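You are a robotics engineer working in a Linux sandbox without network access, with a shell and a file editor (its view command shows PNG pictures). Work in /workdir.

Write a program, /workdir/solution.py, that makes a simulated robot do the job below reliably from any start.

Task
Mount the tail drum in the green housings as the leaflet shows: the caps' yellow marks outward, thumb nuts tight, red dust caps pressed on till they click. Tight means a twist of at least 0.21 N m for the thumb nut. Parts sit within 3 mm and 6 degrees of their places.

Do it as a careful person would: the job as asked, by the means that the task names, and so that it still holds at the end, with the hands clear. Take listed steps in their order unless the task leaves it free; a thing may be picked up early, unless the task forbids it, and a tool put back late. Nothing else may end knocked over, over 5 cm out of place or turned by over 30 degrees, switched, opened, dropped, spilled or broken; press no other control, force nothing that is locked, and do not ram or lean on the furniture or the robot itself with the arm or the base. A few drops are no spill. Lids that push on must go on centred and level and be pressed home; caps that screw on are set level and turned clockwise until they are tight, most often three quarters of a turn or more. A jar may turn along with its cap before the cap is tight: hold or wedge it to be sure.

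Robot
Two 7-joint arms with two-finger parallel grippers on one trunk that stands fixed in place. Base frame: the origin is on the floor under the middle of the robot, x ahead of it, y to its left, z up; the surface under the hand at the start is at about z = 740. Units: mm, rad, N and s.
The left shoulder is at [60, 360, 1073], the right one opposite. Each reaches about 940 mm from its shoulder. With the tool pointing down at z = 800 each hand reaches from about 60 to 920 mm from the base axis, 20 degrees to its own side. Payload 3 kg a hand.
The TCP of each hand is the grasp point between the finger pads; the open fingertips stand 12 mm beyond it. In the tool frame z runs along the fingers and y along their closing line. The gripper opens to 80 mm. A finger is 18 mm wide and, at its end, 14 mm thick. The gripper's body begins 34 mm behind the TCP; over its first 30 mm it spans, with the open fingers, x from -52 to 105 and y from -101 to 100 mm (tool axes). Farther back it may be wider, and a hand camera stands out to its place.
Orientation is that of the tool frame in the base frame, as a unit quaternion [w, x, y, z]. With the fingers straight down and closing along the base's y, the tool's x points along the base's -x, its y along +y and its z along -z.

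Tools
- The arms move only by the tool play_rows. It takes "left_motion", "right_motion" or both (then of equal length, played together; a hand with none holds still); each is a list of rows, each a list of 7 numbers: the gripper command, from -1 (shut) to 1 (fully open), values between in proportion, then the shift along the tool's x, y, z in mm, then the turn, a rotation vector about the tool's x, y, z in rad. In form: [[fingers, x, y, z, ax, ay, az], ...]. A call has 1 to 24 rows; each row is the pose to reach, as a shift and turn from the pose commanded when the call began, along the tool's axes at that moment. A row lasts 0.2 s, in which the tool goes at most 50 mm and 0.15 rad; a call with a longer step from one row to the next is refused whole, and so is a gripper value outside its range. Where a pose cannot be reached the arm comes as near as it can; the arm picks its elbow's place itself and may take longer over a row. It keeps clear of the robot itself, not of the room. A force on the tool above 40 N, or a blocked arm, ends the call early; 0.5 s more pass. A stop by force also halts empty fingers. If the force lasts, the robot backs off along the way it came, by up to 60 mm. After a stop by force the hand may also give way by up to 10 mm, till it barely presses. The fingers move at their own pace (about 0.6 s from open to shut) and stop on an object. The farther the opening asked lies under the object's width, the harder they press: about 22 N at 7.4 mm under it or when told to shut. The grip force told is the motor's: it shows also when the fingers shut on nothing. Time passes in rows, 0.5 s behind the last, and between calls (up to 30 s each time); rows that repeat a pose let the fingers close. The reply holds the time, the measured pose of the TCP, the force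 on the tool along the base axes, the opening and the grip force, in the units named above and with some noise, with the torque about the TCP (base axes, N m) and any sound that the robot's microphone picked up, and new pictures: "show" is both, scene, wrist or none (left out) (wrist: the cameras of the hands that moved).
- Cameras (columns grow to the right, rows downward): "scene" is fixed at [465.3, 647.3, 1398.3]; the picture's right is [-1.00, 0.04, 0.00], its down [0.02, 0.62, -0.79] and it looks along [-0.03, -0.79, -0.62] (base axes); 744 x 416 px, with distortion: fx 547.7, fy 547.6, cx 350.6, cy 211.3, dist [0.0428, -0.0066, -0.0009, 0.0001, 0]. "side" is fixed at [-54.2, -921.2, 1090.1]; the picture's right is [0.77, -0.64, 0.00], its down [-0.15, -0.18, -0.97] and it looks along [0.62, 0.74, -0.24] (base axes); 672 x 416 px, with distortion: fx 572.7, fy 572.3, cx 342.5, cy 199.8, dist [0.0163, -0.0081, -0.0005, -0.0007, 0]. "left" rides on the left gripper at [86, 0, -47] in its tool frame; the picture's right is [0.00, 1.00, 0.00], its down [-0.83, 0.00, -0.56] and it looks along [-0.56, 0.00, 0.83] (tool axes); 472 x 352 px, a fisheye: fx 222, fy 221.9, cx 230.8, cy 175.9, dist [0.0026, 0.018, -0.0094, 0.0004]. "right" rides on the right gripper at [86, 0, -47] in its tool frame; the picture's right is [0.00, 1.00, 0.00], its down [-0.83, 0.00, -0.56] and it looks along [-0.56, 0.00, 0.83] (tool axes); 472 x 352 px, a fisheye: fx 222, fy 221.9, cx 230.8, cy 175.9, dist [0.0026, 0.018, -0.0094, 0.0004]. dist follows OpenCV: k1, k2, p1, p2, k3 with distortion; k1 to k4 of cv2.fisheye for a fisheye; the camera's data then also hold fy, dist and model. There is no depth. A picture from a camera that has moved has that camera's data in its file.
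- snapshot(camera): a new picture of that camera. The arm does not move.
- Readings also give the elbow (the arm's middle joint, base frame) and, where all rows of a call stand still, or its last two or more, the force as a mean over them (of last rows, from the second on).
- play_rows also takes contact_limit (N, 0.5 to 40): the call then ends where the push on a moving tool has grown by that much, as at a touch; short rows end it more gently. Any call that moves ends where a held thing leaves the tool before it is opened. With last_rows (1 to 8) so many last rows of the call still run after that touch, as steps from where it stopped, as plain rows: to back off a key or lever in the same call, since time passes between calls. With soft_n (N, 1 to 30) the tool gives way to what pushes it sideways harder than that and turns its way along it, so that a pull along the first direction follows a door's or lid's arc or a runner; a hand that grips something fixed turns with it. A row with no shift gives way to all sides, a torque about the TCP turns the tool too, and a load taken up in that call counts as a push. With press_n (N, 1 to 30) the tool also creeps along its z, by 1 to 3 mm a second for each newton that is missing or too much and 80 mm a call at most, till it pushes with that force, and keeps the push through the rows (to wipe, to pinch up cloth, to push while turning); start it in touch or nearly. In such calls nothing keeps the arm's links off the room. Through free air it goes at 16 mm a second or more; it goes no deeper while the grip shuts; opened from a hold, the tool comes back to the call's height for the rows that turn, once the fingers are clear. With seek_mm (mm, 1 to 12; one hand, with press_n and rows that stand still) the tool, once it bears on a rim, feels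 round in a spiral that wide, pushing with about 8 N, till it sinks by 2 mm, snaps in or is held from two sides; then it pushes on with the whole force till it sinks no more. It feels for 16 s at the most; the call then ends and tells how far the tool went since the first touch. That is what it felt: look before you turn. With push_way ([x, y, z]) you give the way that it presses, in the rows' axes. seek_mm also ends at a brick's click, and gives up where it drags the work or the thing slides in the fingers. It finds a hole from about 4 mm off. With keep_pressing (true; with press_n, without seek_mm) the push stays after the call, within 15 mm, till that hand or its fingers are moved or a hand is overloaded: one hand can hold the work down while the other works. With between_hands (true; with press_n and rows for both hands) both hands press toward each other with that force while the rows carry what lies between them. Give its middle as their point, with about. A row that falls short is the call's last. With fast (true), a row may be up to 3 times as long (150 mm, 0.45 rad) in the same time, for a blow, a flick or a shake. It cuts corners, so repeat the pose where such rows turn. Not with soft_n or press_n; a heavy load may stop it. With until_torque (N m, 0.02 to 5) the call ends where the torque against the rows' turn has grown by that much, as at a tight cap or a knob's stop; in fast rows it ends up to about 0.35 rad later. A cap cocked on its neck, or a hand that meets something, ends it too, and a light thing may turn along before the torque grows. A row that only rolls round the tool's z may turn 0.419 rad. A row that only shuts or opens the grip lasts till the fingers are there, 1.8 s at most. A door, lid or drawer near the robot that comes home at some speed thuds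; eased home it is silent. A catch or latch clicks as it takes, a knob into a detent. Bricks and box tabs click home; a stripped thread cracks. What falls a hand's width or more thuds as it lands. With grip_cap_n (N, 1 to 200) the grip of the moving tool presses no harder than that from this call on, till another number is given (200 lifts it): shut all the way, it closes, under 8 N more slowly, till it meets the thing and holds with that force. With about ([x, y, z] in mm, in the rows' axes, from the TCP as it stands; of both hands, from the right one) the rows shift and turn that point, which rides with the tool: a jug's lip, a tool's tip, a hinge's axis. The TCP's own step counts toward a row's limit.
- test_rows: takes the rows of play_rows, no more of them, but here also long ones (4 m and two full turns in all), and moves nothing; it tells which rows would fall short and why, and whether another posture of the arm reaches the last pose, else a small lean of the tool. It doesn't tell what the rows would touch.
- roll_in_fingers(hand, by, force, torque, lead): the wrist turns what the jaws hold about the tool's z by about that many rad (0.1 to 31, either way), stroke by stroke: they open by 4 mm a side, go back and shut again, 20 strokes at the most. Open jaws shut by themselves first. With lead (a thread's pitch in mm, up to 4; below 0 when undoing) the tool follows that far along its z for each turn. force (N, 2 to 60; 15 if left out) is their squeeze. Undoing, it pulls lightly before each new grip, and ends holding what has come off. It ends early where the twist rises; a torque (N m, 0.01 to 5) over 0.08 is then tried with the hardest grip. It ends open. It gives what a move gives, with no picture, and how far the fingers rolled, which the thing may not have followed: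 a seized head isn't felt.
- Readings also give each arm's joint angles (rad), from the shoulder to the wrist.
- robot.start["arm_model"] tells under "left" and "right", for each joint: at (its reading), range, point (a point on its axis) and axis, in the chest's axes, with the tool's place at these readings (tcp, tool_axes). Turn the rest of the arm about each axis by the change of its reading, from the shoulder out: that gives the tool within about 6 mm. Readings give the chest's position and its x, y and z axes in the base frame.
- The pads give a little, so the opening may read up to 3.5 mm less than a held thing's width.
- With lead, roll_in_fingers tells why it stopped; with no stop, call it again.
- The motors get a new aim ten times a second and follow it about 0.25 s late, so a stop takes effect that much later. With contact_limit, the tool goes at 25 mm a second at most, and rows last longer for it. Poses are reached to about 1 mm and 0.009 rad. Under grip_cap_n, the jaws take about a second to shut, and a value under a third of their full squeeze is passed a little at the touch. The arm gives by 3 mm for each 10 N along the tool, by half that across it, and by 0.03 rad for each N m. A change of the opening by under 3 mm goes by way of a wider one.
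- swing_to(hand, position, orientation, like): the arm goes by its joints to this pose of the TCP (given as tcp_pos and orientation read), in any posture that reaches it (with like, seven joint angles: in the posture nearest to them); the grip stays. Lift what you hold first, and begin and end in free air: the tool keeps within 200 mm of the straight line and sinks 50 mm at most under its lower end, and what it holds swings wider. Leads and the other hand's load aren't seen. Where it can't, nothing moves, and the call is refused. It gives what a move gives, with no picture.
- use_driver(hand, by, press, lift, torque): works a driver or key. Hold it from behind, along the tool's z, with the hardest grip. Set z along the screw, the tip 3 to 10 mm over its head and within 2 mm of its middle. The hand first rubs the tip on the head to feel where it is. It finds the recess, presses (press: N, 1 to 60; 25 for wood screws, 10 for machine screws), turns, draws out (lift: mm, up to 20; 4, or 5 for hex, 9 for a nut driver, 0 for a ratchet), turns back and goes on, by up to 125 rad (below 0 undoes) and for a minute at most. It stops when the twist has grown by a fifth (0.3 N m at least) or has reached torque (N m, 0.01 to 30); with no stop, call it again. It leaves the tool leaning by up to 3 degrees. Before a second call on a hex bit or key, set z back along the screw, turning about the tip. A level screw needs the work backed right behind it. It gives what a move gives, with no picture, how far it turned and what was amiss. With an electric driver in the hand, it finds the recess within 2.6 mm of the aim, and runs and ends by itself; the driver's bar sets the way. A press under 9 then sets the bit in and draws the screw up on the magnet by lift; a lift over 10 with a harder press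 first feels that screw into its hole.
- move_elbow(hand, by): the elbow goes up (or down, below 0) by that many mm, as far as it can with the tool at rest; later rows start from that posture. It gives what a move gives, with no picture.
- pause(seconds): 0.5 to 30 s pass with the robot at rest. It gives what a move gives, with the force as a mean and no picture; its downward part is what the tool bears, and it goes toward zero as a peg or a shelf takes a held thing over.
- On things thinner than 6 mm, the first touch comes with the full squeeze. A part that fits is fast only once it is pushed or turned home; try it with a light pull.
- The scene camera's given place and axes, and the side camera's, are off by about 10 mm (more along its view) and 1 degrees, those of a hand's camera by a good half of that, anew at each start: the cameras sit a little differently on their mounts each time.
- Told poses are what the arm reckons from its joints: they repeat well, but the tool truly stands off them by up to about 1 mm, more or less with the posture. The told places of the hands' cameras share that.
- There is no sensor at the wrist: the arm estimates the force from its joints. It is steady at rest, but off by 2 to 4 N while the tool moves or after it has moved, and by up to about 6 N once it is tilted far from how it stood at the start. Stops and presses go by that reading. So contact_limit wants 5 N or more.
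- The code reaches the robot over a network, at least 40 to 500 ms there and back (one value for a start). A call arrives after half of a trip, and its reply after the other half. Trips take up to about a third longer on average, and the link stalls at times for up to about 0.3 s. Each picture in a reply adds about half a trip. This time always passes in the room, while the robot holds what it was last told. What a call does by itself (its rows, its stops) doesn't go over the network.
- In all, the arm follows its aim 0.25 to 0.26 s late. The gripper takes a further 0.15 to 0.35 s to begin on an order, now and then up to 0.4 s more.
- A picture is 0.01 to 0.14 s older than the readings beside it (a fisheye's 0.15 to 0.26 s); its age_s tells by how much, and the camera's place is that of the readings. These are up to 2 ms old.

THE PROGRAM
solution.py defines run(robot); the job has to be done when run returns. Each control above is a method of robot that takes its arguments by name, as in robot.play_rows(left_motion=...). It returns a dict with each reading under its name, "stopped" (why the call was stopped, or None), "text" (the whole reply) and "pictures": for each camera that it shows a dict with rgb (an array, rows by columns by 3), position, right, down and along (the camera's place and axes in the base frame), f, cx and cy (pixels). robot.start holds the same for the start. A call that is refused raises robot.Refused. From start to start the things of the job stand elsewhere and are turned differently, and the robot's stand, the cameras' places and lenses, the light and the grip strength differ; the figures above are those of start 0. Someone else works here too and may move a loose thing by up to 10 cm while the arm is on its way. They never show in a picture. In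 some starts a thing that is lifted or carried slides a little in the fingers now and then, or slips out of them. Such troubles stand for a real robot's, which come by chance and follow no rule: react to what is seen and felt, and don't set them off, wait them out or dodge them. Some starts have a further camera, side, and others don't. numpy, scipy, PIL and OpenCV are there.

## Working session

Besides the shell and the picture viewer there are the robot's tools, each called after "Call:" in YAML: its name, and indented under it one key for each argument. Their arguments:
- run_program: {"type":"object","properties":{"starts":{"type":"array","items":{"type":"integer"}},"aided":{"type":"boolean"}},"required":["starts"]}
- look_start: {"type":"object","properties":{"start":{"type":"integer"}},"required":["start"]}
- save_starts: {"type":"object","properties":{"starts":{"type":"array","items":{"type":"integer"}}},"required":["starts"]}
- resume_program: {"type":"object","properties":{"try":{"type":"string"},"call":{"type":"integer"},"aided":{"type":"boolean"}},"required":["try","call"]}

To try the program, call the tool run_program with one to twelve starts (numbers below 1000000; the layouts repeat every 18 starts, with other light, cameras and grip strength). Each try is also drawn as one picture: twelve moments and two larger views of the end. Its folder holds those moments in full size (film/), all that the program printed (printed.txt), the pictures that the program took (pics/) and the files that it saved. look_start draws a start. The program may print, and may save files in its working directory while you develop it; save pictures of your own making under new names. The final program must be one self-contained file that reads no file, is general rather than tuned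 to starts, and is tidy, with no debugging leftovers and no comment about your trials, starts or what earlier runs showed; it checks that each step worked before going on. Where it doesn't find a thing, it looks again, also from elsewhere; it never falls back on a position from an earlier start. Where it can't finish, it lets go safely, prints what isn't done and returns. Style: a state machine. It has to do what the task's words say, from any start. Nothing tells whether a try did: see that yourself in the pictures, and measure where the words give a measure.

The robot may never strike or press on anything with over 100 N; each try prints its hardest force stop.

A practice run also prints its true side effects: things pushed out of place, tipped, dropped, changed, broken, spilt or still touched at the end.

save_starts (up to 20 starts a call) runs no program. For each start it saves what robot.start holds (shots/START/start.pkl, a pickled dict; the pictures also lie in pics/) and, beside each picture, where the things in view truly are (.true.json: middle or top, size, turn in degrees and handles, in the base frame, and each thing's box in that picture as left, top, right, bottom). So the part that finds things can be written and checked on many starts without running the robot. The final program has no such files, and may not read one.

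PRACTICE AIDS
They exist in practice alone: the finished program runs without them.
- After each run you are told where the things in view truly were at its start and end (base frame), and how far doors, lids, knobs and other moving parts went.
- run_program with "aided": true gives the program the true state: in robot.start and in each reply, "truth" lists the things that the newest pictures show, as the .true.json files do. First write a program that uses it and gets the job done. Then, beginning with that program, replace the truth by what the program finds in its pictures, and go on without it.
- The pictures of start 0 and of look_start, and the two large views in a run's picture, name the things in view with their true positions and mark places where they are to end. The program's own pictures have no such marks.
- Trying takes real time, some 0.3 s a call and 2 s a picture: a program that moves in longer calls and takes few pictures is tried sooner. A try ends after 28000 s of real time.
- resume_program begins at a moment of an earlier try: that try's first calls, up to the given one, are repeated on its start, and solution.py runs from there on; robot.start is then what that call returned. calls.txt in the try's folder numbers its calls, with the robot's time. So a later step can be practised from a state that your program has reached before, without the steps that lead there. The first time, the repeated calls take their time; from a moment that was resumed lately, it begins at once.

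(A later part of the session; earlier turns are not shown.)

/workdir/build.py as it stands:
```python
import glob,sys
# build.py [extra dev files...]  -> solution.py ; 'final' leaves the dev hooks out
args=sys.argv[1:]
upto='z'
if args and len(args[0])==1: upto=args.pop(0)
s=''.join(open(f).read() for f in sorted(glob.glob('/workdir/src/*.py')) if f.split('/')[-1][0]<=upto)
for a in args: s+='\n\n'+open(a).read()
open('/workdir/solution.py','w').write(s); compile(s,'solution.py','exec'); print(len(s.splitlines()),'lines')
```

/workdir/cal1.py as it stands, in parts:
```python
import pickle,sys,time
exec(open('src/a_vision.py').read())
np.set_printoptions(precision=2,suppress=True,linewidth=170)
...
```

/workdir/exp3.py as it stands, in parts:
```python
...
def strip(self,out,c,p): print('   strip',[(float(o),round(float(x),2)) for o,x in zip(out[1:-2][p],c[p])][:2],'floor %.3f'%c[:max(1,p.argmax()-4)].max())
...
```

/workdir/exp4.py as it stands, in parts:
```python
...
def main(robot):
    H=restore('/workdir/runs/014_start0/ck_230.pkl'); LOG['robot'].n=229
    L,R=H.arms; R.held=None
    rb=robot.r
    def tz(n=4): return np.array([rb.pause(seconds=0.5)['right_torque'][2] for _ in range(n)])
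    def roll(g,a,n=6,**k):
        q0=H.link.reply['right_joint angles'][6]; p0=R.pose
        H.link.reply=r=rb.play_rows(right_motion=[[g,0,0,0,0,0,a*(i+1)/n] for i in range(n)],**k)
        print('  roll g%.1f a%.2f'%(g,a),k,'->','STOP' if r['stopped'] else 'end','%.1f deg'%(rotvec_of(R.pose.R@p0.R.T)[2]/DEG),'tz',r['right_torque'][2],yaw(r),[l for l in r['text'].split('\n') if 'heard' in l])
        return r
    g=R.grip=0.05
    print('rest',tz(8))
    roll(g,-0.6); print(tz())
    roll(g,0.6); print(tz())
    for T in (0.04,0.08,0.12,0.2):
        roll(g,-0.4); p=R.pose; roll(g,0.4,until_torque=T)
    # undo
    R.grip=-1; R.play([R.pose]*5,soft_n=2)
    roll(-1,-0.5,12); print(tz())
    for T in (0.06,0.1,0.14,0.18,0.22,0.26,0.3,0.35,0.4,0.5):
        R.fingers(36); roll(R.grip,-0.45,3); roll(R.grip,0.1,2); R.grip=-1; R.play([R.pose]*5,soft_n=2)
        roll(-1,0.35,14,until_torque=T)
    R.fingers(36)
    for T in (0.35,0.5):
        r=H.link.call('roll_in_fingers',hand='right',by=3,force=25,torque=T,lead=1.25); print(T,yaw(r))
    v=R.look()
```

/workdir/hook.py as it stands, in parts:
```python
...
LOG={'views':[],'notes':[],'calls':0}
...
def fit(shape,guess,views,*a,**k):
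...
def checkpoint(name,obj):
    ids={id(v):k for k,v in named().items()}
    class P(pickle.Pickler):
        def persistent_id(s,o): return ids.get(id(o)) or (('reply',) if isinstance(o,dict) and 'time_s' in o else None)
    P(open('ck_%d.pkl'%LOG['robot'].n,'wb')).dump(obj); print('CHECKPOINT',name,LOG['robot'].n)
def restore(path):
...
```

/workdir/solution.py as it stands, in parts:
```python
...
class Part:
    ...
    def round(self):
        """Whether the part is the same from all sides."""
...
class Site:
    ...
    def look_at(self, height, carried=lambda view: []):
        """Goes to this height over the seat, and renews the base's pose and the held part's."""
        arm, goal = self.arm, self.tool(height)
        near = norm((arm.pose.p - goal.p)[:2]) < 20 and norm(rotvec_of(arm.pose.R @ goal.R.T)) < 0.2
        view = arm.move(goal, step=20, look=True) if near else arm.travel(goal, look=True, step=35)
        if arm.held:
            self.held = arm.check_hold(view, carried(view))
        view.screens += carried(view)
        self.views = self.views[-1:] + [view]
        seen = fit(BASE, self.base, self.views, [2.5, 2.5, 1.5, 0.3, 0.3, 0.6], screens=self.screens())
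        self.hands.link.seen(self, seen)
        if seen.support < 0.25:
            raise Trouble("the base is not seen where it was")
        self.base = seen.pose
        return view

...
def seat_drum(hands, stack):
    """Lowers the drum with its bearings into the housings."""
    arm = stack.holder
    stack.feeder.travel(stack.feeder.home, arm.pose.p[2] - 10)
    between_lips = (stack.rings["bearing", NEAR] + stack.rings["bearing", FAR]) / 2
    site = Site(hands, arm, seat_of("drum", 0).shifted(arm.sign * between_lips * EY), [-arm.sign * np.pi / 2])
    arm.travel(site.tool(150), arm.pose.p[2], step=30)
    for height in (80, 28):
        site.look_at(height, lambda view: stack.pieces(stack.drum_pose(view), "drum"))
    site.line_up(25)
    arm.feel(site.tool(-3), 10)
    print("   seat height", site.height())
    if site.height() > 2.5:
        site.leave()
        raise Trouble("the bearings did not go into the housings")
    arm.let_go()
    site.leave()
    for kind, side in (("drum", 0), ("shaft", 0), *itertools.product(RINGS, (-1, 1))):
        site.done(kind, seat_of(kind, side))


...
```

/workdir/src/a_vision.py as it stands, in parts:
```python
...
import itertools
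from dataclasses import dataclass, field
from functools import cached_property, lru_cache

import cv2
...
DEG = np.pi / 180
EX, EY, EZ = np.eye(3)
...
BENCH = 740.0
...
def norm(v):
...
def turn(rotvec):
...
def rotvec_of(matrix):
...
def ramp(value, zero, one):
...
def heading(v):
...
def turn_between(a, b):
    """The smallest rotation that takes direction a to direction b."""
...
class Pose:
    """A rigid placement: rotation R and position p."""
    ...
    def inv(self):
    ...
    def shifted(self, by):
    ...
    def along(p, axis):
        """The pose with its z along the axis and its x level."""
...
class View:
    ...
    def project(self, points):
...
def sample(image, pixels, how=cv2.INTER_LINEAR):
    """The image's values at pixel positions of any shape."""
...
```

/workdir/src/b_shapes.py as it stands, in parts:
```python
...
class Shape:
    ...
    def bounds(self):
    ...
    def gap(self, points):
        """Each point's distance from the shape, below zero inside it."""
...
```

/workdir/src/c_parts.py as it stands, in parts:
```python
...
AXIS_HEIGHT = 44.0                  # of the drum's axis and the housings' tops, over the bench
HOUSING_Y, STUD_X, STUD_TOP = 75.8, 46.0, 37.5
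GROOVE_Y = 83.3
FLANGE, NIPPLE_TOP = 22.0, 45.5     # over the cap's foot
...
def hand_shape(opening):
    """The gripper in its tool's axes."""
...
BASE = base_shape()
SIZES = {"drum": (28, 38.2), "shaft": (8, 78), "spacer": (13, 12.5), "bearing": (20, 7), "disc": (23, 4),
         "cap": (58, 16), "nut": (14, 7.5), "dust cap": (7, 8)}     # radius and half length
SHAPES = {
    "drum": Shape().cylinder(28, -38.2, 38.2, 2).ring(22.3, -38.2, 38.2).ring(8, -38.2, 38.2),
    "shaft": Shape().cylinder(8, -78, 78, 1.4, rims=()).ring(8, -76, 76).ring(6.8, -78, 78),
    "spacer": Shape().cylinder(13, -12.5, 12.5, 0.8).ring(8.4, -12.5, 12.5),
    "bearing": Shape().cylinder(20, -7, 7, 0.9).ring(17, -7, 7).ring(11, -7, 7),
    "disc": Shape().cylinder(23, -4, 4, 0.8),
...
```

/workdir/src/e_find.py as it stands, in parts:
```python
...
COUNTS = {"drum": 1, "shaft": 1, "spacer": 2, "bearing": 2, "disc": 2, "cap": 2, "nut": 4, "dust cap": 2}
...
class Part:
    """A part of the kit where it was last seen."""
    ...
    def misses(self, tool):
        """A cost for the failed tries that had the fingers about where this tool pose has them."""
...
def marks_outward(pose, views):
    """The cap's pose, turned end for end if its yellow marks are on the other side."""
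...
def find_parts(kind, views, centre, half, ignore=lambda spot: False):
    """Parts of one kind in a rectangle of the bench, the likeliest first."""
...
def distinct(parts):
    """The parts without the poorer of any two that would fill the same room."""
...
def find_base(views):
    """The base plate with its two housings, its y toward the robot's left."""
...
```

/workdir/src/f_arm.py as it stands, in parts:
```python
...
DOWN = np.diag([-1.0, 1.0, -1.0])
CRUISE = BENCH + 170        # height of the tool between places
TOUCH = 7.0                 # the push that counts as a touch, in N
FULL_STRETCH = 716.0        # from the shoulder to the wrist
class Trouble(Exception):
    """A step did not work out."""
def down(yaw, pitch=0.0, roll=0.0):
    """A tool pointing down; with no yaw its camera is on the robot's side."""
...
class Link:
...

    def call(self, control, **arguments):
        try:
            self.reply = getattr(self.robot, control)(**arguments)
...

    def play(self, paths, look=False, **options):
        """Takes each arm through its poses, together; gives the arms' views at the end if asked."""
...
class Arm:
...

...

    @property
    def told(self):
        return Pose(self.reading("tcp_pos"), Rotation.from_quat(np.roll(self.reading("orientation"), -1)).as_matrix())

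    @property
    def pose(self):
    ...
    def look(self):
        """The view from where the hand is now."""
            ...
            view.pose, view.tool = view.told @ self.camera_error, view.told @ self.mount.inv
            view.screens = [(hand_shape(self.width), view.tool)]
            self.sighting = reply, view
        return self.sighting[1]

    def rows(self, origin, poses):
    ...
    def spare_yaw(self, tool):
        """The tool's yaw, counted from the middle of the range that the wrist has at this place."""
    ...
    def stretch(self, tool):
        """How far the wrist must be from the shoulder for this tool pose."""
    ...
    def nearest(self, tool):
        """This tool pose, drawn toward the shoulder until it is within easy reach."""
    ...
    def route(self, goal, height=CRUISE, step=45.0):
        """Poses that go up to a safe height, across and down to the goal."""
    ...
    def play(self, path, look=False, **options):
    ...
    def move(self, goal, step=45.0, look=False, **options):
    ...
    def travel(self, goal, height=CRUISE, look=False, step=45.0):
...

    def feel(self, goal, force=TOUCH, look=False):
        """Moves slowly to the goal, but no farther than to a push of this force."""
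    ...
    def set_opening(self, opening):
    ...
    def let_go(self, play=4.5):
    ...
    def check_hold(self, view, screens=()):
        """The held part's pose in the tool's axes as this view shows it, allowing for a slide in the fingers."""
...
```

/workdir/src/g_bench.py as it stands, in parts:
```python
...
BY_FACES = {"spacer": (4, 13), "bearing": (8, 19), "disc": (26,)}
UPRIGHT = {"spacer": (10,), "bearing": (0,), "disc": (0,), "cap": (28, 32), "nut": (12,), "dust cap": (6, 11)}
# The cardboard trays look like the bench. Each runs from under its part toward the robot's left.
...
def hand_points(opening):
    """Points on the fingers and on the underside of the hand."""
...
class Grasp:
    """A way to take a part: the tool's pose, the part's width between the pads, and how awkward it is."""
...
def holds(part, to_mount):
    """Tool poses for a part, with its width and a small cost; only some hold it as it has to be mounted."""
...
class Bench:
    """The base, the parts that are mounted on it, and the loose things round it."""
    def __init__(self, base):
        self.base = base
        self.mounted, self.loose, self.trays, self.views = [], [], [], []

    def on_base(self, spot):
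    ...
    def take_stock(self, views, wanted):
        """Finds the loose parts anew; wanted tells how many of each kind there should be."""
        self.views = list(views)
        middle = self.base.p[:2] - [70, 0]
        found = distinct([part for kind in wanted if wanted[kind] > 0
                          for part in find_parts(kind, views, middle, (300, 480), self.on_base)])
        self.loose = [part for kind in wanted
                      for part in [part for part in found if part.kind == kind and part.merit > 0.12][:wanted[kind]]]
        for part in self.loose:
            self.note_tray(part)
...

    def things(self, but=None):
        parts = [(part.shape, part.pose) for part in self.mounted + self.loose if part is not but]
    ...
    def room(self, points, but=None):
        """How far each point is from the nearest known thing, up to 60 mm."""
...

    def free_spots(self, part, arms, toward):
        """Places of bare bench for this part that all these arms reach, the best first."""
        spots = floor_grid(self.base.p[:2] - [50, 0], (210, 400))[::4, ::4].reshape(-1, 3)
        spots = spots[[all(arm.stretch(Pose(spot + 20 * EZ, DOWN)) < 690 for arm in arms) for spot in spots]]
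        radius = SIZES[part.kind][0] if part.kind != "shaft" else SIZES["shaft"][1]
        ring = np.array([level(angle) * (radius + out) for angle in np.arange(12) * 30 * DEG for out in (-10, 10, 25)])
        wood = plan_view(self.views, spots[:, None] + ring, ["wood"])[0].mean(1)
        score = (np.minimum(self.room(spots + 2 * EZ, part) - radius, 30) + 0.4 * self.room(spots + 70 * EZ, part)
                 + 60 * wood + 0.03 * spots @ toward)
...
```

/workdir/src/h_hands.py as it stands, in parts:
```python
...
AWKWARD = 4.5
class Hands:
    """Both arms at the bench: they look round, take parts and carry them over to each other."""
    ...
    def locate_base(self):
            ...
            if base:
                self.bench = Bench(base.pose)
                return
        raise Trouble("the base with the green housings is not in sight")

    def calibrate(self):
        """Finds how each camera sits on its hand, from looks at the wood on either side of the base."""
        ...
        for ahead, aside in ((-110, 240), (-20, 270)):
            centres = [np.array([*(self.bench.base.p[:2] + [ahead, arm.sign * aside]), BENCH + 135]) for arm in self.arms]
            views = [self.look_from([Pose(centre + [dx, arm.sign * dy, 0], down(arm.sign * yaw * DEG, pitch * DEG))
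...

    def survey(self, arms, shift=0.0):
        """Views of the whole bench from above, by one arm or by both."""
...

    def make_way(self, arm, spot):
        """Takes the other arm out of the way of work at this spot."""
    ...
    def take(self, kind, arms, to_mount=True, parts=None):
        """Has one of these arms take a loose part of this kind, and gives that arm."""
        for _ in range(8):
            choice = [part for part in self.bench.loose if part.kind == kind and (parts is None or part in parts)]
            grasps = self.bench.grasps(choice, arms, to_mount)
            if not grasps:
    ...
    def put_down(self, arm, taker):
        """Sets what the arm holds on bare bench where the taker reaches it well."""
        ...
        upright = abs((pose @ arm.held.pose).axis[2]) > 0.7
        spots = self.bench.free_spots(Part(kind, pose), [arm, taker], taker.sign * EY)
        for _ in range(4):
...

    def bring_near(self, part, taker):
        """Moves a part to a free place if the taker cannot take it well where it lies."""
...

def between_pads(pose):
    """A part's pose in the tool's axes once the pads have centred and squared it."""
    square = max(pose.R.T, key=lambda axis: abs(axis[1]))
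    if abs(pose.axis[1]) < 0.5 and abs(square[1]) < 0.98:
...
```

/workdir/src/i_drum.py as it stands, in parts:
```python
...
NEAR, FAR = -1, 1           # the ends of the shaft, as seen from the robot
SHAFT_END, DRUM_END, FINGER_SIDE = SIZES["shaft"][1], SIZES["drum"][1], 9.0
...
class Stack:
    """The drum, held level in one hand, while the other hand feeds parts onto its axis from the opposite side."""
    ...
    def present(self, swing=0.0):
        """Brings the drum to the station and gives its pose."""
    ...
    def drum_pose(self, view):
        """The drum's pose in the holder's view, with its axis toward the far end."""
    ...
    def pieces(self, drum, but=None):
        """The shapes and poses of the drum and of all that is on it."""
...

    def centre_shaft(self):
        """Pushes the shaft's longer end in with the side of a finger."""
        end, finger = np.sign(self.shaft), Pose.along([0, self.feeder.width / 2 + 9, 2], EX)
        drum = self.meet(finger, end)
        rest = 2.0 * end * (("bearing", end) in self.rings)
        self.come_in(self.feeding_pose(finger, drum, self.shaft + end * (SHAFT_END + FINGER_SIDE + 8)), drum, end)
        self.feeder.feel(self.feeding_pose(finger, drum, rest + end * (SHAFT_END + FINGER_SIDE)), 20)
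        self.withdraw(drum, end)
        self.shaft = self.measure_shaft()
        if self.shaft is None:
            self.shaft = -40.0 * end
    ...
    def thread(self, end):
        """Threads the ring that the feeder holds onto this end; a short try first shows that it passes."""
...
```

```bash
cd /workdir; cp -r src src_bak1; cat > src/j_mount.py <<'EOF'


# ---------------------------------------------------------------- work on the base

ALONG_AXIS = Pose.along((0, 0, 0), EY).R
SEAT_Y = {"drum": 0.0, "shaft": 0.0, "spacer": 51.0, "bearing": 71.0, "disc": GROOVE_Y}
QUARTERS = np.arange(4) * np.pi / 2
NUT_PITCH, NUT_GRIP = 1.25, 13.0    # per turn; the TCP's height over a nut that is being turned
THREAD_START = 7.7                  # a nut's height over its seat when it first meets the thread
TIGHT = 0.21                        # N m


@dataclass(frozen=True)
class Seat:
    """A part's place on the base; side is 1 for the left housing, stud is 1 for the far stud."""
    kind: str
    side: int = 0
    stud: int = 0

    def __str__(self):
        return " ".join(filter(None, [("", "left", "right")[self.side], ("", "far", "near")[self.stud], self.kind]))

    @property
    def pose(self):
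        """In the base's axes."""
        if self.kind == "cap":
            return Pose([0, self.side * HOUSING_Y, 0], turn((self.side < 0) * np.pi * EZ))
        if self.kind == "nut":
            return Pose([self.stud * STUD_X, self.side * HOUSING_Y, FLANGE + SIZES["nut"][1]])
        if self.kind == "dust cap":
            return Pose([0, self.side * HOUSING_Y, NIPPLE_TOP - 2.3])
        return Pose([0, self.side * SEAT_Y[self.kind], 0], ALONG_AXIS)


class Site:
    """One arm's work at one place on the base, guided by the base as that arm's camera sees it."""

    def __init__(self, hands, arm, place, yaws):
        self.bench, self.arm, self.place = hands.bench, arm, place
        self.views, self.held = [], arm.held and arm.held.pose
        self.bench.level_base()
        tools = [Pose(self.target.p + 30 * EZ, self.bench.base.R @ down(yaw)) for yaw in yaws]
        self.R = min(tools, key=lambda tool: self.bench.strain(arm, tool) + self.bench.blindness(tool(hand_points(40.0)))).R
        hands.make_way(arm, self.target.p)

    @property
    def target(self):
        return self.bench.base @ self.place

    def tool(self, height):
        """The tool's pose that has the held part, or else the TCP, this far over the place."""
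        target = self.target.shifted(height * EZ)
        if not self.arm.held:
            return Pose(target.p, self.R)
        if self.arm.held.kind == "cap":
            return target @ self.held.inv
        axis = self.R @ self.held.axis
        R = turn_between(axis * np.sign(axis @ target.axis), target.axis) @ self.R
        return Pose(target.p - R @ self.held.p, R)

    def look_at(self, height, carried=lambda view: []):
        """Goes to this height over the place, and renews the base's pose and the held part's."""
        arm, bench, goal = self.arm, self.bench, self.tool(height)
        near = norm((arm.pose.p - goal.p)[:2]) < 20 and norm(rotvec_of(arm.pose.R @ goal.R.T)) < 0.2
        view = arm.move(goal, step=20, look=True) if near else arm.travel(goal, look=True, step=35)
        if arm.held:
            self.held = arm.check_hold(view, carried(view))
        view.screens += carried(view)
        self.views = self.views[-1:] + [view]
        for views, reaches in ((self.views, (5, 4, 3, 2, 1.5, 1.5)), ([view], (14, 11, 8, 6, 4, 3, 2, 1.5))):
            seen = fit(BASE, bench.base, views, [reaches[0] / 2] * 2 + [1.5, 0.3, 0.3, reaches[0] / 8],
                       screens=bench.on_seats(), reaches=reaches)
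            if seen.support > 0.42:
                bench.base, self.views = seen.pose, views
                return
        raise Trouble("the base is not seen where it was")

    def line_up(self, height):
        """Settles exactly over the place at this height."""
        for _ in range(3):
            goal = self.tool(height)
            if norm((self.arm.pose.p - goal.p)[:2]) < 0.3:
                break
            self.arm.move(goal, step=10)

    def height(self):
        """How far the held part is over its place."""
        return ((self.arm.pose @ self.held).p - self.target.p)[2]

    def lower(self, enough, force=10.0, deepest=-3.0):
        """Lowers the held part until it bears, and feels round for the way in if that is too high."""
        arm = self.arm
        arm.feel(self.tool(deepest), force)
        if self.height() > enough:
            arm.play([arm.pose] * 2, press_n=force, seek_mm=3)
        if self.height() > enough:
            stuck = self.height()
            self.leave()
            raise Trouble(f"the {arm.held.kind} stopped {stuck:.0f} mm over its seat")

    def leave(self):
        self.arm.move(self.arm.pose.shifted(60 * EZ), step=15)

    def find(self, seat, spread, shift=(0, 0, 0)):
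        """How far a part is off its seat in the latest view, along the base's axes; None if it is not there."""
        base = self.bench.base
        seen = fit(SHAPES[seat.kind], base @ seat.pose.shifted(shift), self.views[-1:], spread, base.R,
                   self.bench.on_seats(but=seat) + [(BASE, base)])
        return base.inv(seen.pose.p) - seat.pose.p if seen.support > 0.45 else None

    def confirm(self, seat, height, spread, within=2.5):
        """Looks whether a part sits on its seat, and notes it as mounted."""
        for extra in (0, 25):
            self.look_at(height + extra)
            off = self.find(seat, spread)
            if off is not None and norm(off) < within:
                self.bench.mounted.add(seat)
                return
        raise Trouble(f"the {seat} is not seen on its seat")


def seat_drum(hands, stack):
    """Lowers the drum with its bearings into the housings."""
    arm = stack.holder
    stack.feeder.travel(stack.feeder.home, arm.pose.p[2] - 10)
    between_lips = (stack.rings["bearing", NEAR] + stack.rings["bearing", FAR]) / 2
    site = Site(hands, arm, Seat("drum").pose.shifted(arm.sign * between_lips * EY), [-arm.sign * np.pi / 2])
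    arm.travel(site.tool(150), arm.pose.p[2], step=30)
    for height in (80, 28):
        site.look_at(height, lambda view: stack.pieces(stack.drum_pose(view), "drum"))
    site.line_up(25)
    site.lower(2.5)
    arm.let_go()
    site.leave()
    hands.bench.mounted |= {Seat("shaft")} | {Seat(kind, side) for kind in RINGS for side in (-1, 1)}
    site.confirm(Seat("drum"), 70, [0.5, 3, 2, 1, 0.01, 1], within=6)


def push_bearing(hands, arm, side):
    """Pushes a bearing, and the shaft's end with it, in against the housing's lip to clear the groove."""
    seat = Seat("bearing", side)
    site = Site(hands, arm, Pose([0, side * (SHAFT_END + FINGER_SIDE), 7.5]), [-side * np.pi / 2, side * np.pi / 2][:1 + (arm.sign != side)])
    arm.set_opening(0)
    site.look_at(55)
    for force in (12, 16, 20):
        outward = side * hands.bench.base.R[:, 1]
        beside = 14 * outward
        arm.move(site.tool(30).shifted(beside), step=15)
        arm.feel(site.tool(0).shifted(beside))
        arm.feel(site.tool(0).shifted(-2 * outward), force)
        arm.move(arm.pose.shifted(5 * outward))
        site.look_at(55)
        off = site.find(seat, [0.3, 3, 0.3, 0.3, 0.3, 0.3], shift=side * EY)
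        if off is not None and side * off[1] < 1.2:
            return
    raise Trouble(f"the {seat} does not go in against its lip")


def mount_disc(hands, arm, seat):
    """Sets the disc into its groove until the fingers meet the bearing, and lets it settle."""
    site = Site(hands, arm, seat.pose, [0, np.pi])
    for height in (85, 48):
        site.look_at(height)
    site.line_up(46)
    site.lower(10, TOUCH, deepest=2)
    arm.let_go(2.5)
    site.leave()
    site.confirm(seat, 70, [1, 1, 3, 2, 0.01, 2])


def mount_cap(hands, arm, seat):
    """Lowers the cap over both studs, its yellow marks outward."""
    site = Site(hands, arm, seat.pose, [0, np.pi])
    for height in (85, STUD_TOP + 7):
        site.look_at(height)
    site.line_up(STUD_TOP + 4)
    site.lower(2.5)
    arm.let_go(3)
    site.leave()
    site.confirm(seat, 90, [1, 1, 2, 2, 2, 2], within=3)
    if marks_outward(site.target, site.views[-1:]).R[:, 1] @ site.target.R[:, 1] < 0:
        hands.bench.mounted.remove(seat)
        raise Trouble(f"the marks of the {seat} face inward")


def start_nut(hands, arm, seat):
    """Sets the nut on its stud, down to where the thread begins."""
    site = Site(hands, arm, seat.pose, QUARTERS)
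    for height in (65, 23):
        site.look_at(height)
    site.line_up(19)
    site.lower(THREAD_START + 3, 8)
    arm.let_go()
    hands.bench.mounted.add(seat)


def tighten_nut(hands, arm, seat):
    """Runs a nut down and turns it until the wrist feels more than the twist that is asked for."""
    bench = hands.bench
    site = Site(hands, arm, seat.pose, QUARTERS)
    arm.set_opening(42)
    site.look_at(THREAD_START + NUT_GRIP + 12)

    def nut_offset():
        site.views = [arm.look()]
        found = [site.find(seat, [1, 1, 2.5, 1, 1, 0.01], shift=height * EZ) for height in (THREAD_START, 3.5, 0)]
        found = [off for off in found if off is not None]
        if not found:
            bench.mounted.remove(seat)
            raise Trouble(f"the {seat} is not on its stud")
        return np.median(found, 0)

    def roll(by, torque):
        reply = hands.link.call("roll_in_fingers", hand=arm.side, by=float(by), force=15, torque=torque, lead=NUT_PITCH)
        return "torque asked" in (reply["stopped"] or "")

    off, asked = nut_offset(), TIGHT + 0.06
    for _ in range(8):
        arm.feel(Pose(bench.base(seat.pose.p + off) + NUT_GRIP * EZ, down(heading(-arm.pose.R[:, 0]))))
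        down_already = off[2] < 1.2
        resists = roll(min(31, 2 * np.pi * max(off[2], 0) / NUT_PITCH + 4), asked)
        off = nut_offset()
        if resists and off[2] < 2:
            roll(2, 2 * TIGHT)
            site.leave()
            return
        if down_already:
            asked = TIGHT + 0.02
    site.leave()
    raise Trouble(f"the {seat} does not come tight")


def mount_dust_cap(hands, arm, seat):
    """Presses the dust cap onto the nipple until it snaps."""
    site = Site(hands, arm, seat.pose, QUARTERS)
    for height in (60, 20):
        site.look_at(height)
    site.line_up(15)
    hands.link.sounds = ""
    site.lower(4, 12)
    if not hands.link.snapped:
        arm.feel(site.tool(-8), 20)
    if not hands.link.snapped and site.height() > 1:
        site.leave()
        raise Trouble(f"the {seat} did not click")
    arm.let_go()
    site.leave()
    site.confirm(seat, 40, [1, 1, 3, 2, 2, 0.01])
EOF
cat > src/k_job.py <<'EOF'


# ---------------------------------------------------------------- the job

SIDES = (1, -1)
NUTS = [Seat("nut", side, stud) for side in SIDES for stud in (-1, 1)]
TRIES_PER_STEP, TRIES_IN_ALL = 4, 20


class State(Enum):
    SURVEY = "finding the base and the parts"
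    DRUM = "taking up the drum"
    SHAFT = "putting the shaft through the drum"
    RINGS = "putting on the spacers and bearings"
    SEAT = "setting the drum into the housings"
    DISCS = "fitting the end discs"
    CAPS = "fitting the caps"
    NUTS = "fitting and tightening the thumb nuts"
    DUST_CAPS = "pressing on the dust caps"
    INSPECT = "the last look at the work"
    RECOVER = "looking round again"
    FINISH = "letting go and clearing the hands"
    END = "nothing"


class Job:
    """The state machine: each state does one piece of work, checks it, and names the next state."""

    def __init__(self, robot):
        self.hands = Hands(robot)
        self.stack = Stack(self.hands, self.hands.arms[0])
        self.tight, self.inspected, self.troubles = set(), False, []
        self.states = {
            State.SURVEY: self.survey, State.DRUM: self.take_drum, State.SHAFT: self.insert_shaft,
            State.RINGS: self.thread_ring, State.SEAT: self.seat_drum, State.DISCS: self.fit_disc,
            State.CAPS: self.fit_cap, State.NUTS: self.fit_nut, State.DUST_CAPS: self.fit_dust_cap,
            State.INSPECT: self.inspect, State.RECOVER: self.recover, State.FINISH: self.finish,
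        }

    def run(self):
        state = State.SURVEY
        while state is not State.END:
            try:
                state = self.states[state]() or self.due()
            except Trouble as trouble:
                print(f"While {state.value}: {trouble}.")
                state = self.after_trouble(state)

    def after_trouble(self, state):
        self.troubles.append((self.due(), self.progress()))
        if state is State.FINISH:
            return State.END
        if self.troubles.count(self.troubles[-1]) > TRIES_PER_STEP or len(self.troubles) > TRIES_IN_ALL:
            return State.FINISH
        return State.RECOVER if self.hands.bench else State.SURVEY

    # ---- what is done and what is left

    def progress(self):
        return len(self.stack.rings) + len(self.tight) + (len(self.hands.bench.mounted) if self.hands.bench else 0)

    def empty_seats(self, kind):
        return [Seat(kind, side) for side in SIDES if Seat(kind, side) not in self.hands.bench.mounted]

    def left_to_do(self):
        """The states whose work is not done, in the leaflet's order."""
        bench, stack = self.hands.bench, self.stack
        if bench is None:
            return [state for state in State if state not in (State.RECOVER, State.FINISH, State.END)]
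        loose = Seat("shaft") not in bench.mounted
        open_work = {
            State.DRUM: loose and not stack.holder.held,
            State.SHAFT: loose and stack.shaft is None,
            State.RINGS: loose and len(stack.rings) < 4,
            State.SEAT: Seat("drum") not in bench.mounted,
            State.DISCS: self.empty_seats("disc"),
            State.CAPS: self.empty_seats("cap"),
            State.NUTS: len(self.tight) < len(NUTS),
            State.DUST_CAPS: self.empty_seats("dust cap"),
            State.INSPECT: not self.inspected,
        }
        return [state for state, is_open in open_work.items() if is_open]

    def due(self):
        return (self.left_to_do() + [State.FINISH])[0]

    def still_loose(self):
        """How many parts of each kind should lie on the bench."""
        used = [seat.kind for seat in self.hands.bench.mounted] + [arm.held.kind for arm in self.hands.arms if arm.held]
        if "shaft" not in used:
            used += [kind for kind, _ in self.stack.rings] + ["shaft"] * (self.stack.shaft is not None)
        return {kind: count - used.count(kind) for kind, count in COUNTS.items()}

    def arms_for(self, seat):
        """The arms that can work at this seat with ease, that of its own side first."""
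        arms = sorted(self.hands.arms, key=lambda arm: -arm.sign * seat.side)
        tool = Pose(self.hands.bench.base(seat.pose.p) + 20 * EZ, DOWN)
        return arms[:1] + [arm for arm in arms[1:] if arm.stretch(tool) < FULL_STRETCH - 35]

    # ---- the states

    def survey(self):
        base = self.hands.locate_base()
        self.hands.calibrate(base)
        self.hands.bench = Bench(base)
        self.hands.look_round(self.hands.arms, COUNTS)

    def take_drum(self):
        hands, stack = self.hands, self.stack
        for kind in ("shaft", *RINGS):
            if len(hands.bench.lying(kind)) < self.still_loose()[kind]:
                raise Trouble(f"a {kind} is not in sight")
            for part in hands.bench.lying(kind):
                hands.bring_near(part, stack.feeder, gone=hands.bench.lying("drum") + hands.bench.lying("shaft"))
        hands.fetch("drum", [stack.holder])
        stack.present()

    def insert_shaft(self):
        self.hands.take("shaft", [self.stack.feeder])
        self.stack.insert_shaft()

    def thread_ring(self):
        stack = self.stack
        kind, end = next(place for place in itertools.product(RINGS, (FAR, NEAR)) if place not in stack.rings)
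        stack.centre_shaft()
        self.hands.take(kind, [stack.feeder])
        stack.thread(end)

    def seat_drum(self):
        seat_drum(self.hands, self.stack)

    def fit_disc(self):
        """The first disc then backs its bearing while the second bearing is pushed in."""
        seat = self.empty_seats("disc")[0]
        arms = self.arms_for(seat)
        for arm in [arm for arm in arms if not arm.held][:1]:
            push_bearing(self.hands, arm, seat.side)
        mount_disc(self.hands, self.hands.fetch("disc", arms), seat)

    def fit_cap(self):
        seat = self.empty_seats("cap")[0]
        mount_cap(self.hands, self.hands.fetch("cap", self.arms_for(seat)), seat)

    def fit_nut(self):
        seat = next(seat for seat in NUTS if seat not in self.tight)
        arm = self.arms_for(seat)[0]
        if seat not in self.hands.bench.mounted:
            arm = self.hands.fetch("nut", self.arms_for(seat))
            start_nut(self.hands, arm, seat)
        tighten_nut(self.hands, arm, seat)
        self.tight.add(seat)

    def fit_dust_cap(self):
        seat = self.empty_seats("dust cap")[0]
        mount_dust_cap(self.hands, self.hands.fetch("dust cap", self.arms_for(seat)), seat)

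    def inspect(self):
        """Looks over each housing; what is not on its seat becomes open work again."""
        mounted = self.hands.bench.mounted
        for side in SIDES:
            arm = self.arms_for(Seat("cap", side))[0]
            site = Site(self.hands, arm, Seat("cap", side).pose, [-side * np.pi / 2])
            arm.set_opening(80)
            for seat in [seat for seat in mounted if seat.side == side and seat.kind in ("nut", "dust cap")]:
                mounted.remove(seat)
                self.tight.discard(seat)
                site.confirm(seat, 100, [1, 1, 2, 2, 2, 0.01], within=3)
                self.tight |= {seat} & set(NUTS)
        self.inspected = True

    def recover(self):
        """Lifts the hands clear and looks anew for the base and for the parts that are left."""
        hands, stack = self.hands, self.stack
        for arm in hands.arms:
            arm.rise()
        wanted = self.still_loose()
        if stack.holder.held and stack.holder.held.kind == "drum":
            hands.look_round([stack.feeder], {kind: wanted[kind] for kind in ("shaft", *RINGS)}, len(self.troubles))
        else:
            hands.look_round(hands.arms, wanted, len(self.troubles))

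    def finish(self):
        left = self.left_to_do()
        print("Not done: " + "; ".join(state.value for state in left) + "." if left else "The tail drum is mounted.")
        for arm in reversed(self.hands.arms):
            arm.rise()
            if arm.held:
                self.hands.put_down(arm, arm)
            arm.travel(arm.home)
        return State.END


def run(robot):
    Job(robot).run()
EOF
python - <<'EOF'
import re
def sub(f,a,b,n=1):
    s=open(f).read(); assert s.count(a)>=1,(f,a); open(f,'w').write(s.replace(a,b) if n==0 else s.replace(a,b,n))
sub('src/a_vision.py','from dataclasses import dataclass, field\n','from dataclasses import dataclass, field\nfrom enum import Enum\n')
f='src/f_arm.py'
sub(f,'''    def call(self, control, **arguments):''','''    @property
    def snapped(self):
        return "snap" in self.sounds or "click" in self.sounds

    def call(self, control, **arguments):''')
sub(f,'''            view.screens = [(hand_shape(self.width), view.tool)]
''','''            view.screens = [(hand_shape(self.width), view.tool)]
            if self.held:
                view.screens.append((self.held.shape, view.tool @ self.held.pose))
''')
sub(f,'''    def feel(self, goal''','''    def rise(self):
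        """Lifts the tool straight up out of the work."""
        if self.pose.p[2] < CRUISE - 5:
            self.move(self.pose.shifted((CRUISE - self.pose.p[2]) * EZ), step=20)

    def feel(self, goal''')
f='src/g_bench.py'
sub(f,'''        self.mounted, self.loose, self.trays, self.views = [], [], [], []
''','''        self.mounted = set()        # the seats that are filled
        self.loose, self.trays, self.views = [], [], []

    def level_base(self):
        self.base = Pose([*self.base.p[:2], BENCH + AXIS_HEIGHT], turn(heading(self.base.R[:, 0]) * EZ))

    def lying(self, kind):
        return [part for part in self.loose if part.kind == kind]

    def on_seats(self, but=None):
        return [(SHAPES[seat.kind], self.base @ seat.pose) for seat in self.mounted if seat != but]
''')
sub(f,'''        """Finds the loose parts anew; wanted tells how many of each kind there should be."""
        self.views = list(views)
''','''        """Finds loose parts anew; wanted tells the kinds, and how many of each there should be."""
        self.views = (list(views) + self.views)[:8]
        others = [part for part in self.loose if part.kind not in wanted]
''')
sub(f,'''        found = distinct([part for kind in wanted if wanted[kind] > 0
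                          for part in find_parts(kind, views, middle, (300, 480), self.on_base)])
        self.loose = [part for kind in wanted
                      for part in [part for part in found if part.kind == kind and part.merit > 0.12][:wanted[kind]]]
''','''        found = distinct(others + [part for kind in wanted if wanted[kind] > 0
                                   for part in find_parts(kind, views, middle, (300, 480), self.on_base)])
        self.loose = others + [part for kind in wanted for part in
                               [part for part in found if part.kind == kind and part.merit > 0.12][:wanted[kind]]]
''')
s=open(f).read()
a=s.index('    def things(self'); b=s.index('    def free_spots')
s=s[:a]+'''    def room(self, points, but=()):
        """How far each point is from the nearest known thing, up to 60 mm."""
        gaps = np.full(len(points), 60.0)
        loose = [(part.shape, part.pose) for part in self.loose if part not in but]
        for shape, pose in [(BASE, self.base)] + self.on_seats() + self.trays + loose:
            local = pose.inv(points)
            near = ((local > shape.bounds[0] - 60) & (local < shape.bounds[1] + 60)).all(1)
            gaps[near] = np.minimum(gaps[near], shape.gap(local[near]))
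        return gaps

    def blindness(self, points):
        """A cost for the points at the back of the bench behind which no picture shows bare wood."""
        points = points[::5]
        seen = np.max([sample(view.bare_wood, view.project(points)) for view in self.views], 0) > 0.5
        at_back = (points[:, 0] > self.base.p[0] - 100) & (points[:, 2] > BENCH + 25)
        return 25 * np.mean(at_back & ~seen & (self.room(points) > 25))

    @staticmethod
    def strain(arm, tool):
        """A cost for a tool pose near the end of the arm's reach or of its wrist's range."""
        if not arm.reaches(tool):
            return np.inf
        return 2 * ramp(arm.stretch(tool), 680, FULL_STRETCH) + (arm.spare_yaw(tool) / 2) ** 2

    def awkwardness(self, arm, tool, opening, but=()):
        """Zero for a tool pose with room and reach to spare, above 5 where the hand would touch something."""
        if not arm.reaches(tool):
            return np.inf
        points = tool(hand_points(opening))
        return self.strain(arm, tool) + max(0, 6 - self.room(points, but).min()) + self.blindness(points)

    def grasps(self, parts, arms, to_mount=True, gone=()):
        """All the ways for these arms to take one of these parts, the best first, as if some things were gone."""
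        grasps = [Grasp(arm, part, *hold) for part in parts for arm in arms for hold in holds(part, to_mount)]
        for grasp in grasps:
            grasp.cost += (self.awkwardness(grasp.arm, grasp.tool, grasp.opening, [grasp.part, *gone])
                           + grasp.part.misses(grasp.tool) + 0.7 * arms.index(grasp.arm))
        return sorted((grasp for grasp in grasps if np.isfinite(grasp.cost)), key=lambda grasp: grasp.cost)

'''+s[b:]
s=s.replace('self.room(spots + 2 * EZ, part)','self.room(spots + 2 * EZ)').replace('self.room(spots + 70 * EZ, part)','self.room(spots + 70 * EZ)')
s=s.replace('def free_spots(self, part, arms, toward):','def free_spots(self, radius, arms, toward):').replace('for this part that all','for a thing of this radius that all')
s=s.replace('''        radius = SIZES[part.kind][0] if part.kind != "shaft" else SIZES["shaft"][1]\n''','')
open(f,'w').write(s)
f='src/h_hands.py'
sub(f,'''                self.bench = Bench(base.pose)
                return
''','''                return base.pose
''')
sub(f,'def calibrate(self):','def calibrate(self, base):')
sub(f,'np.array([*(self.bench.base.p[:2] + [ahead, arm.sign * aside]), BENCH + 135])','np.array([*(base.p[:2] + [ahead, arm.sign * aside]), BENCH + 135])')
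s=open(f).read()
a=s.index('    def survey(self'); b=s.index('    def make_way')
s=s[:a]+'''    def look_round(self, arms, wanted, round_number=0):
        """Looks over the bench from above, each round from other places, and finds the base and these parts."""
        views, shift = [], (0, 45, -45)[round_number % 3]
        for ahead, sideways in ((-130, 115), (60, 115), (60, -115), (-130, -115)):
            poses = {arm: Pose([*(self.bench.base.p[:2] + [ahead + shift, 235 * arm.sign + sideways]), BENCH + 260],
                               down(0, 15 * DEG)) for arm in arms}
            if len(arms) == 1:
                self.make_way(arms[0], poses[arms[0]].p)
            views += self.link.play({arm: arm.route(arm.nearest(pose)) for arm, pose in poses.items()}, True)
        base = find_base(views)
        if base and base.support > 0.3:
            self.bench.base = base.pose
        self.bench.take_stock(views, wanted)

'''+s[b:]
s=s.replace('''        """Has one of these arms take a loose part of this kind, and gives that arm."""
        for _ in range(8):
            choice = [part for part in self.bench.loose if part.kind == kind and (parts is None or part in parts)]
''','''        """Has one of these arms take a loose part of this kind unless it holds one, and gives that arm."""
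        for arm in arms:
            if arm.held and arm.held.kind == kind:
                return arm
        for _ in range(8):
            choice = [part for part in self.bench.lying(kind) if parts is None or part in parts]
''')
s=s.replace('self.bench.free_spots(Part(kind, pose), [arm, taker], taker.sign * EY)','self.bench.free_spots(SHAFT_END if kind == "drum" else max(SIZES[kind]), [arm, taker], taker.sign * EY)')
a=s.index('    def bring_near'); b=s.index('\n\ndef between_pads')
s=s[:a]+'''    def bring_near(self, part, taker, gone=()):
        """Moves a part to a free place if the taker cannot take it well where it lies."""
        mounting = [grasp.cost for grasp in self.bench.grasps([part], [taker], gone=gone)]
        anyhow = [grasp.cost for grasp in self.bench.grasps([part], self.arms, to_mount=False)]
        if anyhow and min(mounting, default=np.inf) > max(AWKWARD, min(anyhow) + 2):
            self.put_down(self.take(part.kind, self.arms, to_mount=False, parts=[part]), taker)

    def fetch(self, kind, arms):
        """Has one of these arms take a part of this kind, which is first moved if none lies well for them."""
        parts = self.bench.lying(kind)
        if not any(arm.held for arm in arms) and all(grasp.cost > AWKWARD for grasp in self.bench.grasps(parts, arms)):
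            for grasp in self.bench.grasps(parts, self.arms, to_mount=False)[:1]:
                self.bring_near(grasp.part, arms[0])
        return self.take(kind, arms)
'''+s[b:]
open(f,'w').write(s)
f='src/i_drum.py'
sub(f,'''    def centre_shaft(self):
        """Pushes the shaft's longer end in with the side of a finger."""
''','''    def centre_shaft(self):
        for _ in range(5):
            if abs(self.shaft) < 2.5:
                return
            self.push_shaft()
        raise Trouble("the shaft cannot be centred in the drum")

    def push_shaft(self):
        """Pushes the shaft's longer end in with the side of a finger."""
''')
s=open(f).read()
s=re.sub(r'        self\.hands\.link\.(strip|aimed|fed)\(.*\n','',s)
open(f,'w').write(s)
EOF
python build.py; grep -n "link\.\(strip\|aimed\|fed\|seen\)" src/*
```

```text
1929 lines
```

```bash
cd /workdir; python - <<'EOF'
def sub(f,a,b,n=1):
    s=open(f).read(); assert s.count(a)>=1,(f,a); open(f,'w').write(s.replace(a,b,n))
f='src/j_mount.py'
sub(f,'''    hands.bench.mounted |= {Seat("shaft")} | {Seat(kind, side) for kind in RINGS for side in (-1, 1)}
    site.confirm(Seat("drum"), 70, [0.5, 3, 2, 1, 0.01, 1], within=6)
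''','''    hands.bench.mounted |= {Seat("shaft")} | {Seat(kind, side) for kind in RINGS for side in (-1, 1)}


def confirm_drum(hands, arm):
    site = Site(hands, arm, Seat("drum").pose, [-arm.sign * np.pi / 2])
    site.confirm(Seat("drum"), 70, [0.5, 3, 2, 1, 0.01, 1], within=6)
''')
sub('src/k_job.py','''        seat_drum(self.hands, self.stack)
''','''        if self.stack.holder.held:
            seat_drum(self.hands, self.stack)
        confirm_drum(self.hands, self.stack.holder)
''')
EOF
cat > dev.py <<'EOF'
# ---- development prints and checkpoints
def wrap_(cls,name,after):
    old=getattr(cls,name)
    def f(self,*a,**k):
        r=old(self,*a,**k); after(self,r,*a,**k); return r
    f.__name__=name; setattr(cls,name,f)
def T_(H): return H.link.reply['time_s']
wrap_(Site,'look_at',lambda s,r,*a,**k: print('   base v%d'%s.views[-1].n,s.bench.base.p,'%.2f'%(heading(s.bench.base.R[:,0])/DEG),'%.2f'%LOG['notes'][-1][4],len(s.views)))
wrap_(Site,'lower',lambda s,r,*a,**k: print('   lowered',s.arm.held.kind,'%.1f'%s.height()))
wrap_(Site,'find',lambda s,r,seat,*a,**k: print('   find v%d'%s.views[-1].n,seat,r,'%.2f'%LOG['notes'][-1][4]))
wrap_(Stack,'measure_shaft',lambda s,r: print('   shaft',r and round(r,1)))
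wrap_(Stack,'aim',lambda s,r,*a: print('   aim mismatch',s.mismatch))
wrap_(Stack,'thread',lambda s,r,*a: print('   rings',{k:round(float(v),1) for k,v in s.rings.items()}))
wrap_(Hands,'put_down',lambda s,r,*a: print('FERRY put down',s.bench.loose[-1].kind,s.bench.loose[-1].pose.p))
wrap_(Hands,'calibrate',lambda s,r,*a: print('calib',[a.camera_error.p for a in s.arms]))
_ts=Bench.take_stock
def take_stock(s,*a):
    LOG['on']=False; _ts(s,*a); LOG['on']=True
    print('stock',s.base.p,' '.join('%s(%d,%d,%d)%.2f'%(p.kind,*p.pose.p,p.merit) for p in s.loose))
Bench.take_stock=take_stock
_fa=Bench.find_again
def find_again(s,p,v):
    LOG['on']=False; r=_fa(s,p,v); LOG['on']=True; print('AGAIN',p.kind,p.pose.p,'->',r and (r.pose.p,r.pose.axis,round(r.merit,2))); return r
Bench.find_again=find_again
def truth_(H): return ' '.join('%s(%d,%d,%d|%d,%s)'%(t['name'].split()[-1],*t['centre'],t['yaw'],t.get('tilt')) for t in H.link.reply.get('truth',[]))
def job_run(self,state=State.SURVEY):
    while state is not State.END:
        print('STATE',state.name,'t%.0f'%T_(self.hands),'call',LOG['robot'].n)
        if state is not State.SURVEY: checkpoint(state.name,(self.hands,self,state))
        try: state=self.states[state]() or self.due()
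        except Trouble as trouble:
            print(f"TROUBLE While {state.value}: {trouble}.",'t%.0f'%T_(self.hands),'call',LOG['robot'].n,'views',len(LOG['views'])); print('   truth',truth_(self.hands))
            state=self.after_trouble(state)
Job.run=job_run
RESUME=None
def main(robot):
    if RESUME:
        H,J,state=restore(RESUME); J.run(state)
    else: Job(robot).run()
EOF
sed -i "s/; print('CHECKPOINT',name,LOG\['robot'\].n)//" hook.py
cat > br.py <<'EOF'
import sys,glob,re
for d in sorted(glob.glob('/workdir/runs/'+sys.argv[1]+'*'),key=lambda d:(d.split('/')[-1][:3],int(d.split('start')[-1]))):
    L=[l.rstrip() for l in open(d+'/printed.txt') if l.strip()]
    st=[l for l in L if l.startswith('STATE')]
    print('==',d.split('/')[-1],st[-1] if st else '', 'picks',sum(l.startswith('pick') for l in L),'failed',sum(l.startswith('pick') and ' False ' in l for l in L))
    for i,l in enumerate(L):
        if re.search(r'^(TROUBLE|While|Not done|The tail|FERRY|AGAIN|Traceback|\w*Error)|SLID|heard: (?!snap)|above|blocked',l): print('  ',l[:int(sys.argv[2]) if len(sys.argv)>2 else 150])
EOF
python build.py hook.py dev.py; python -m pyflakes solution.py 2>/dev/null | head
```

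```text
2056 lines
```

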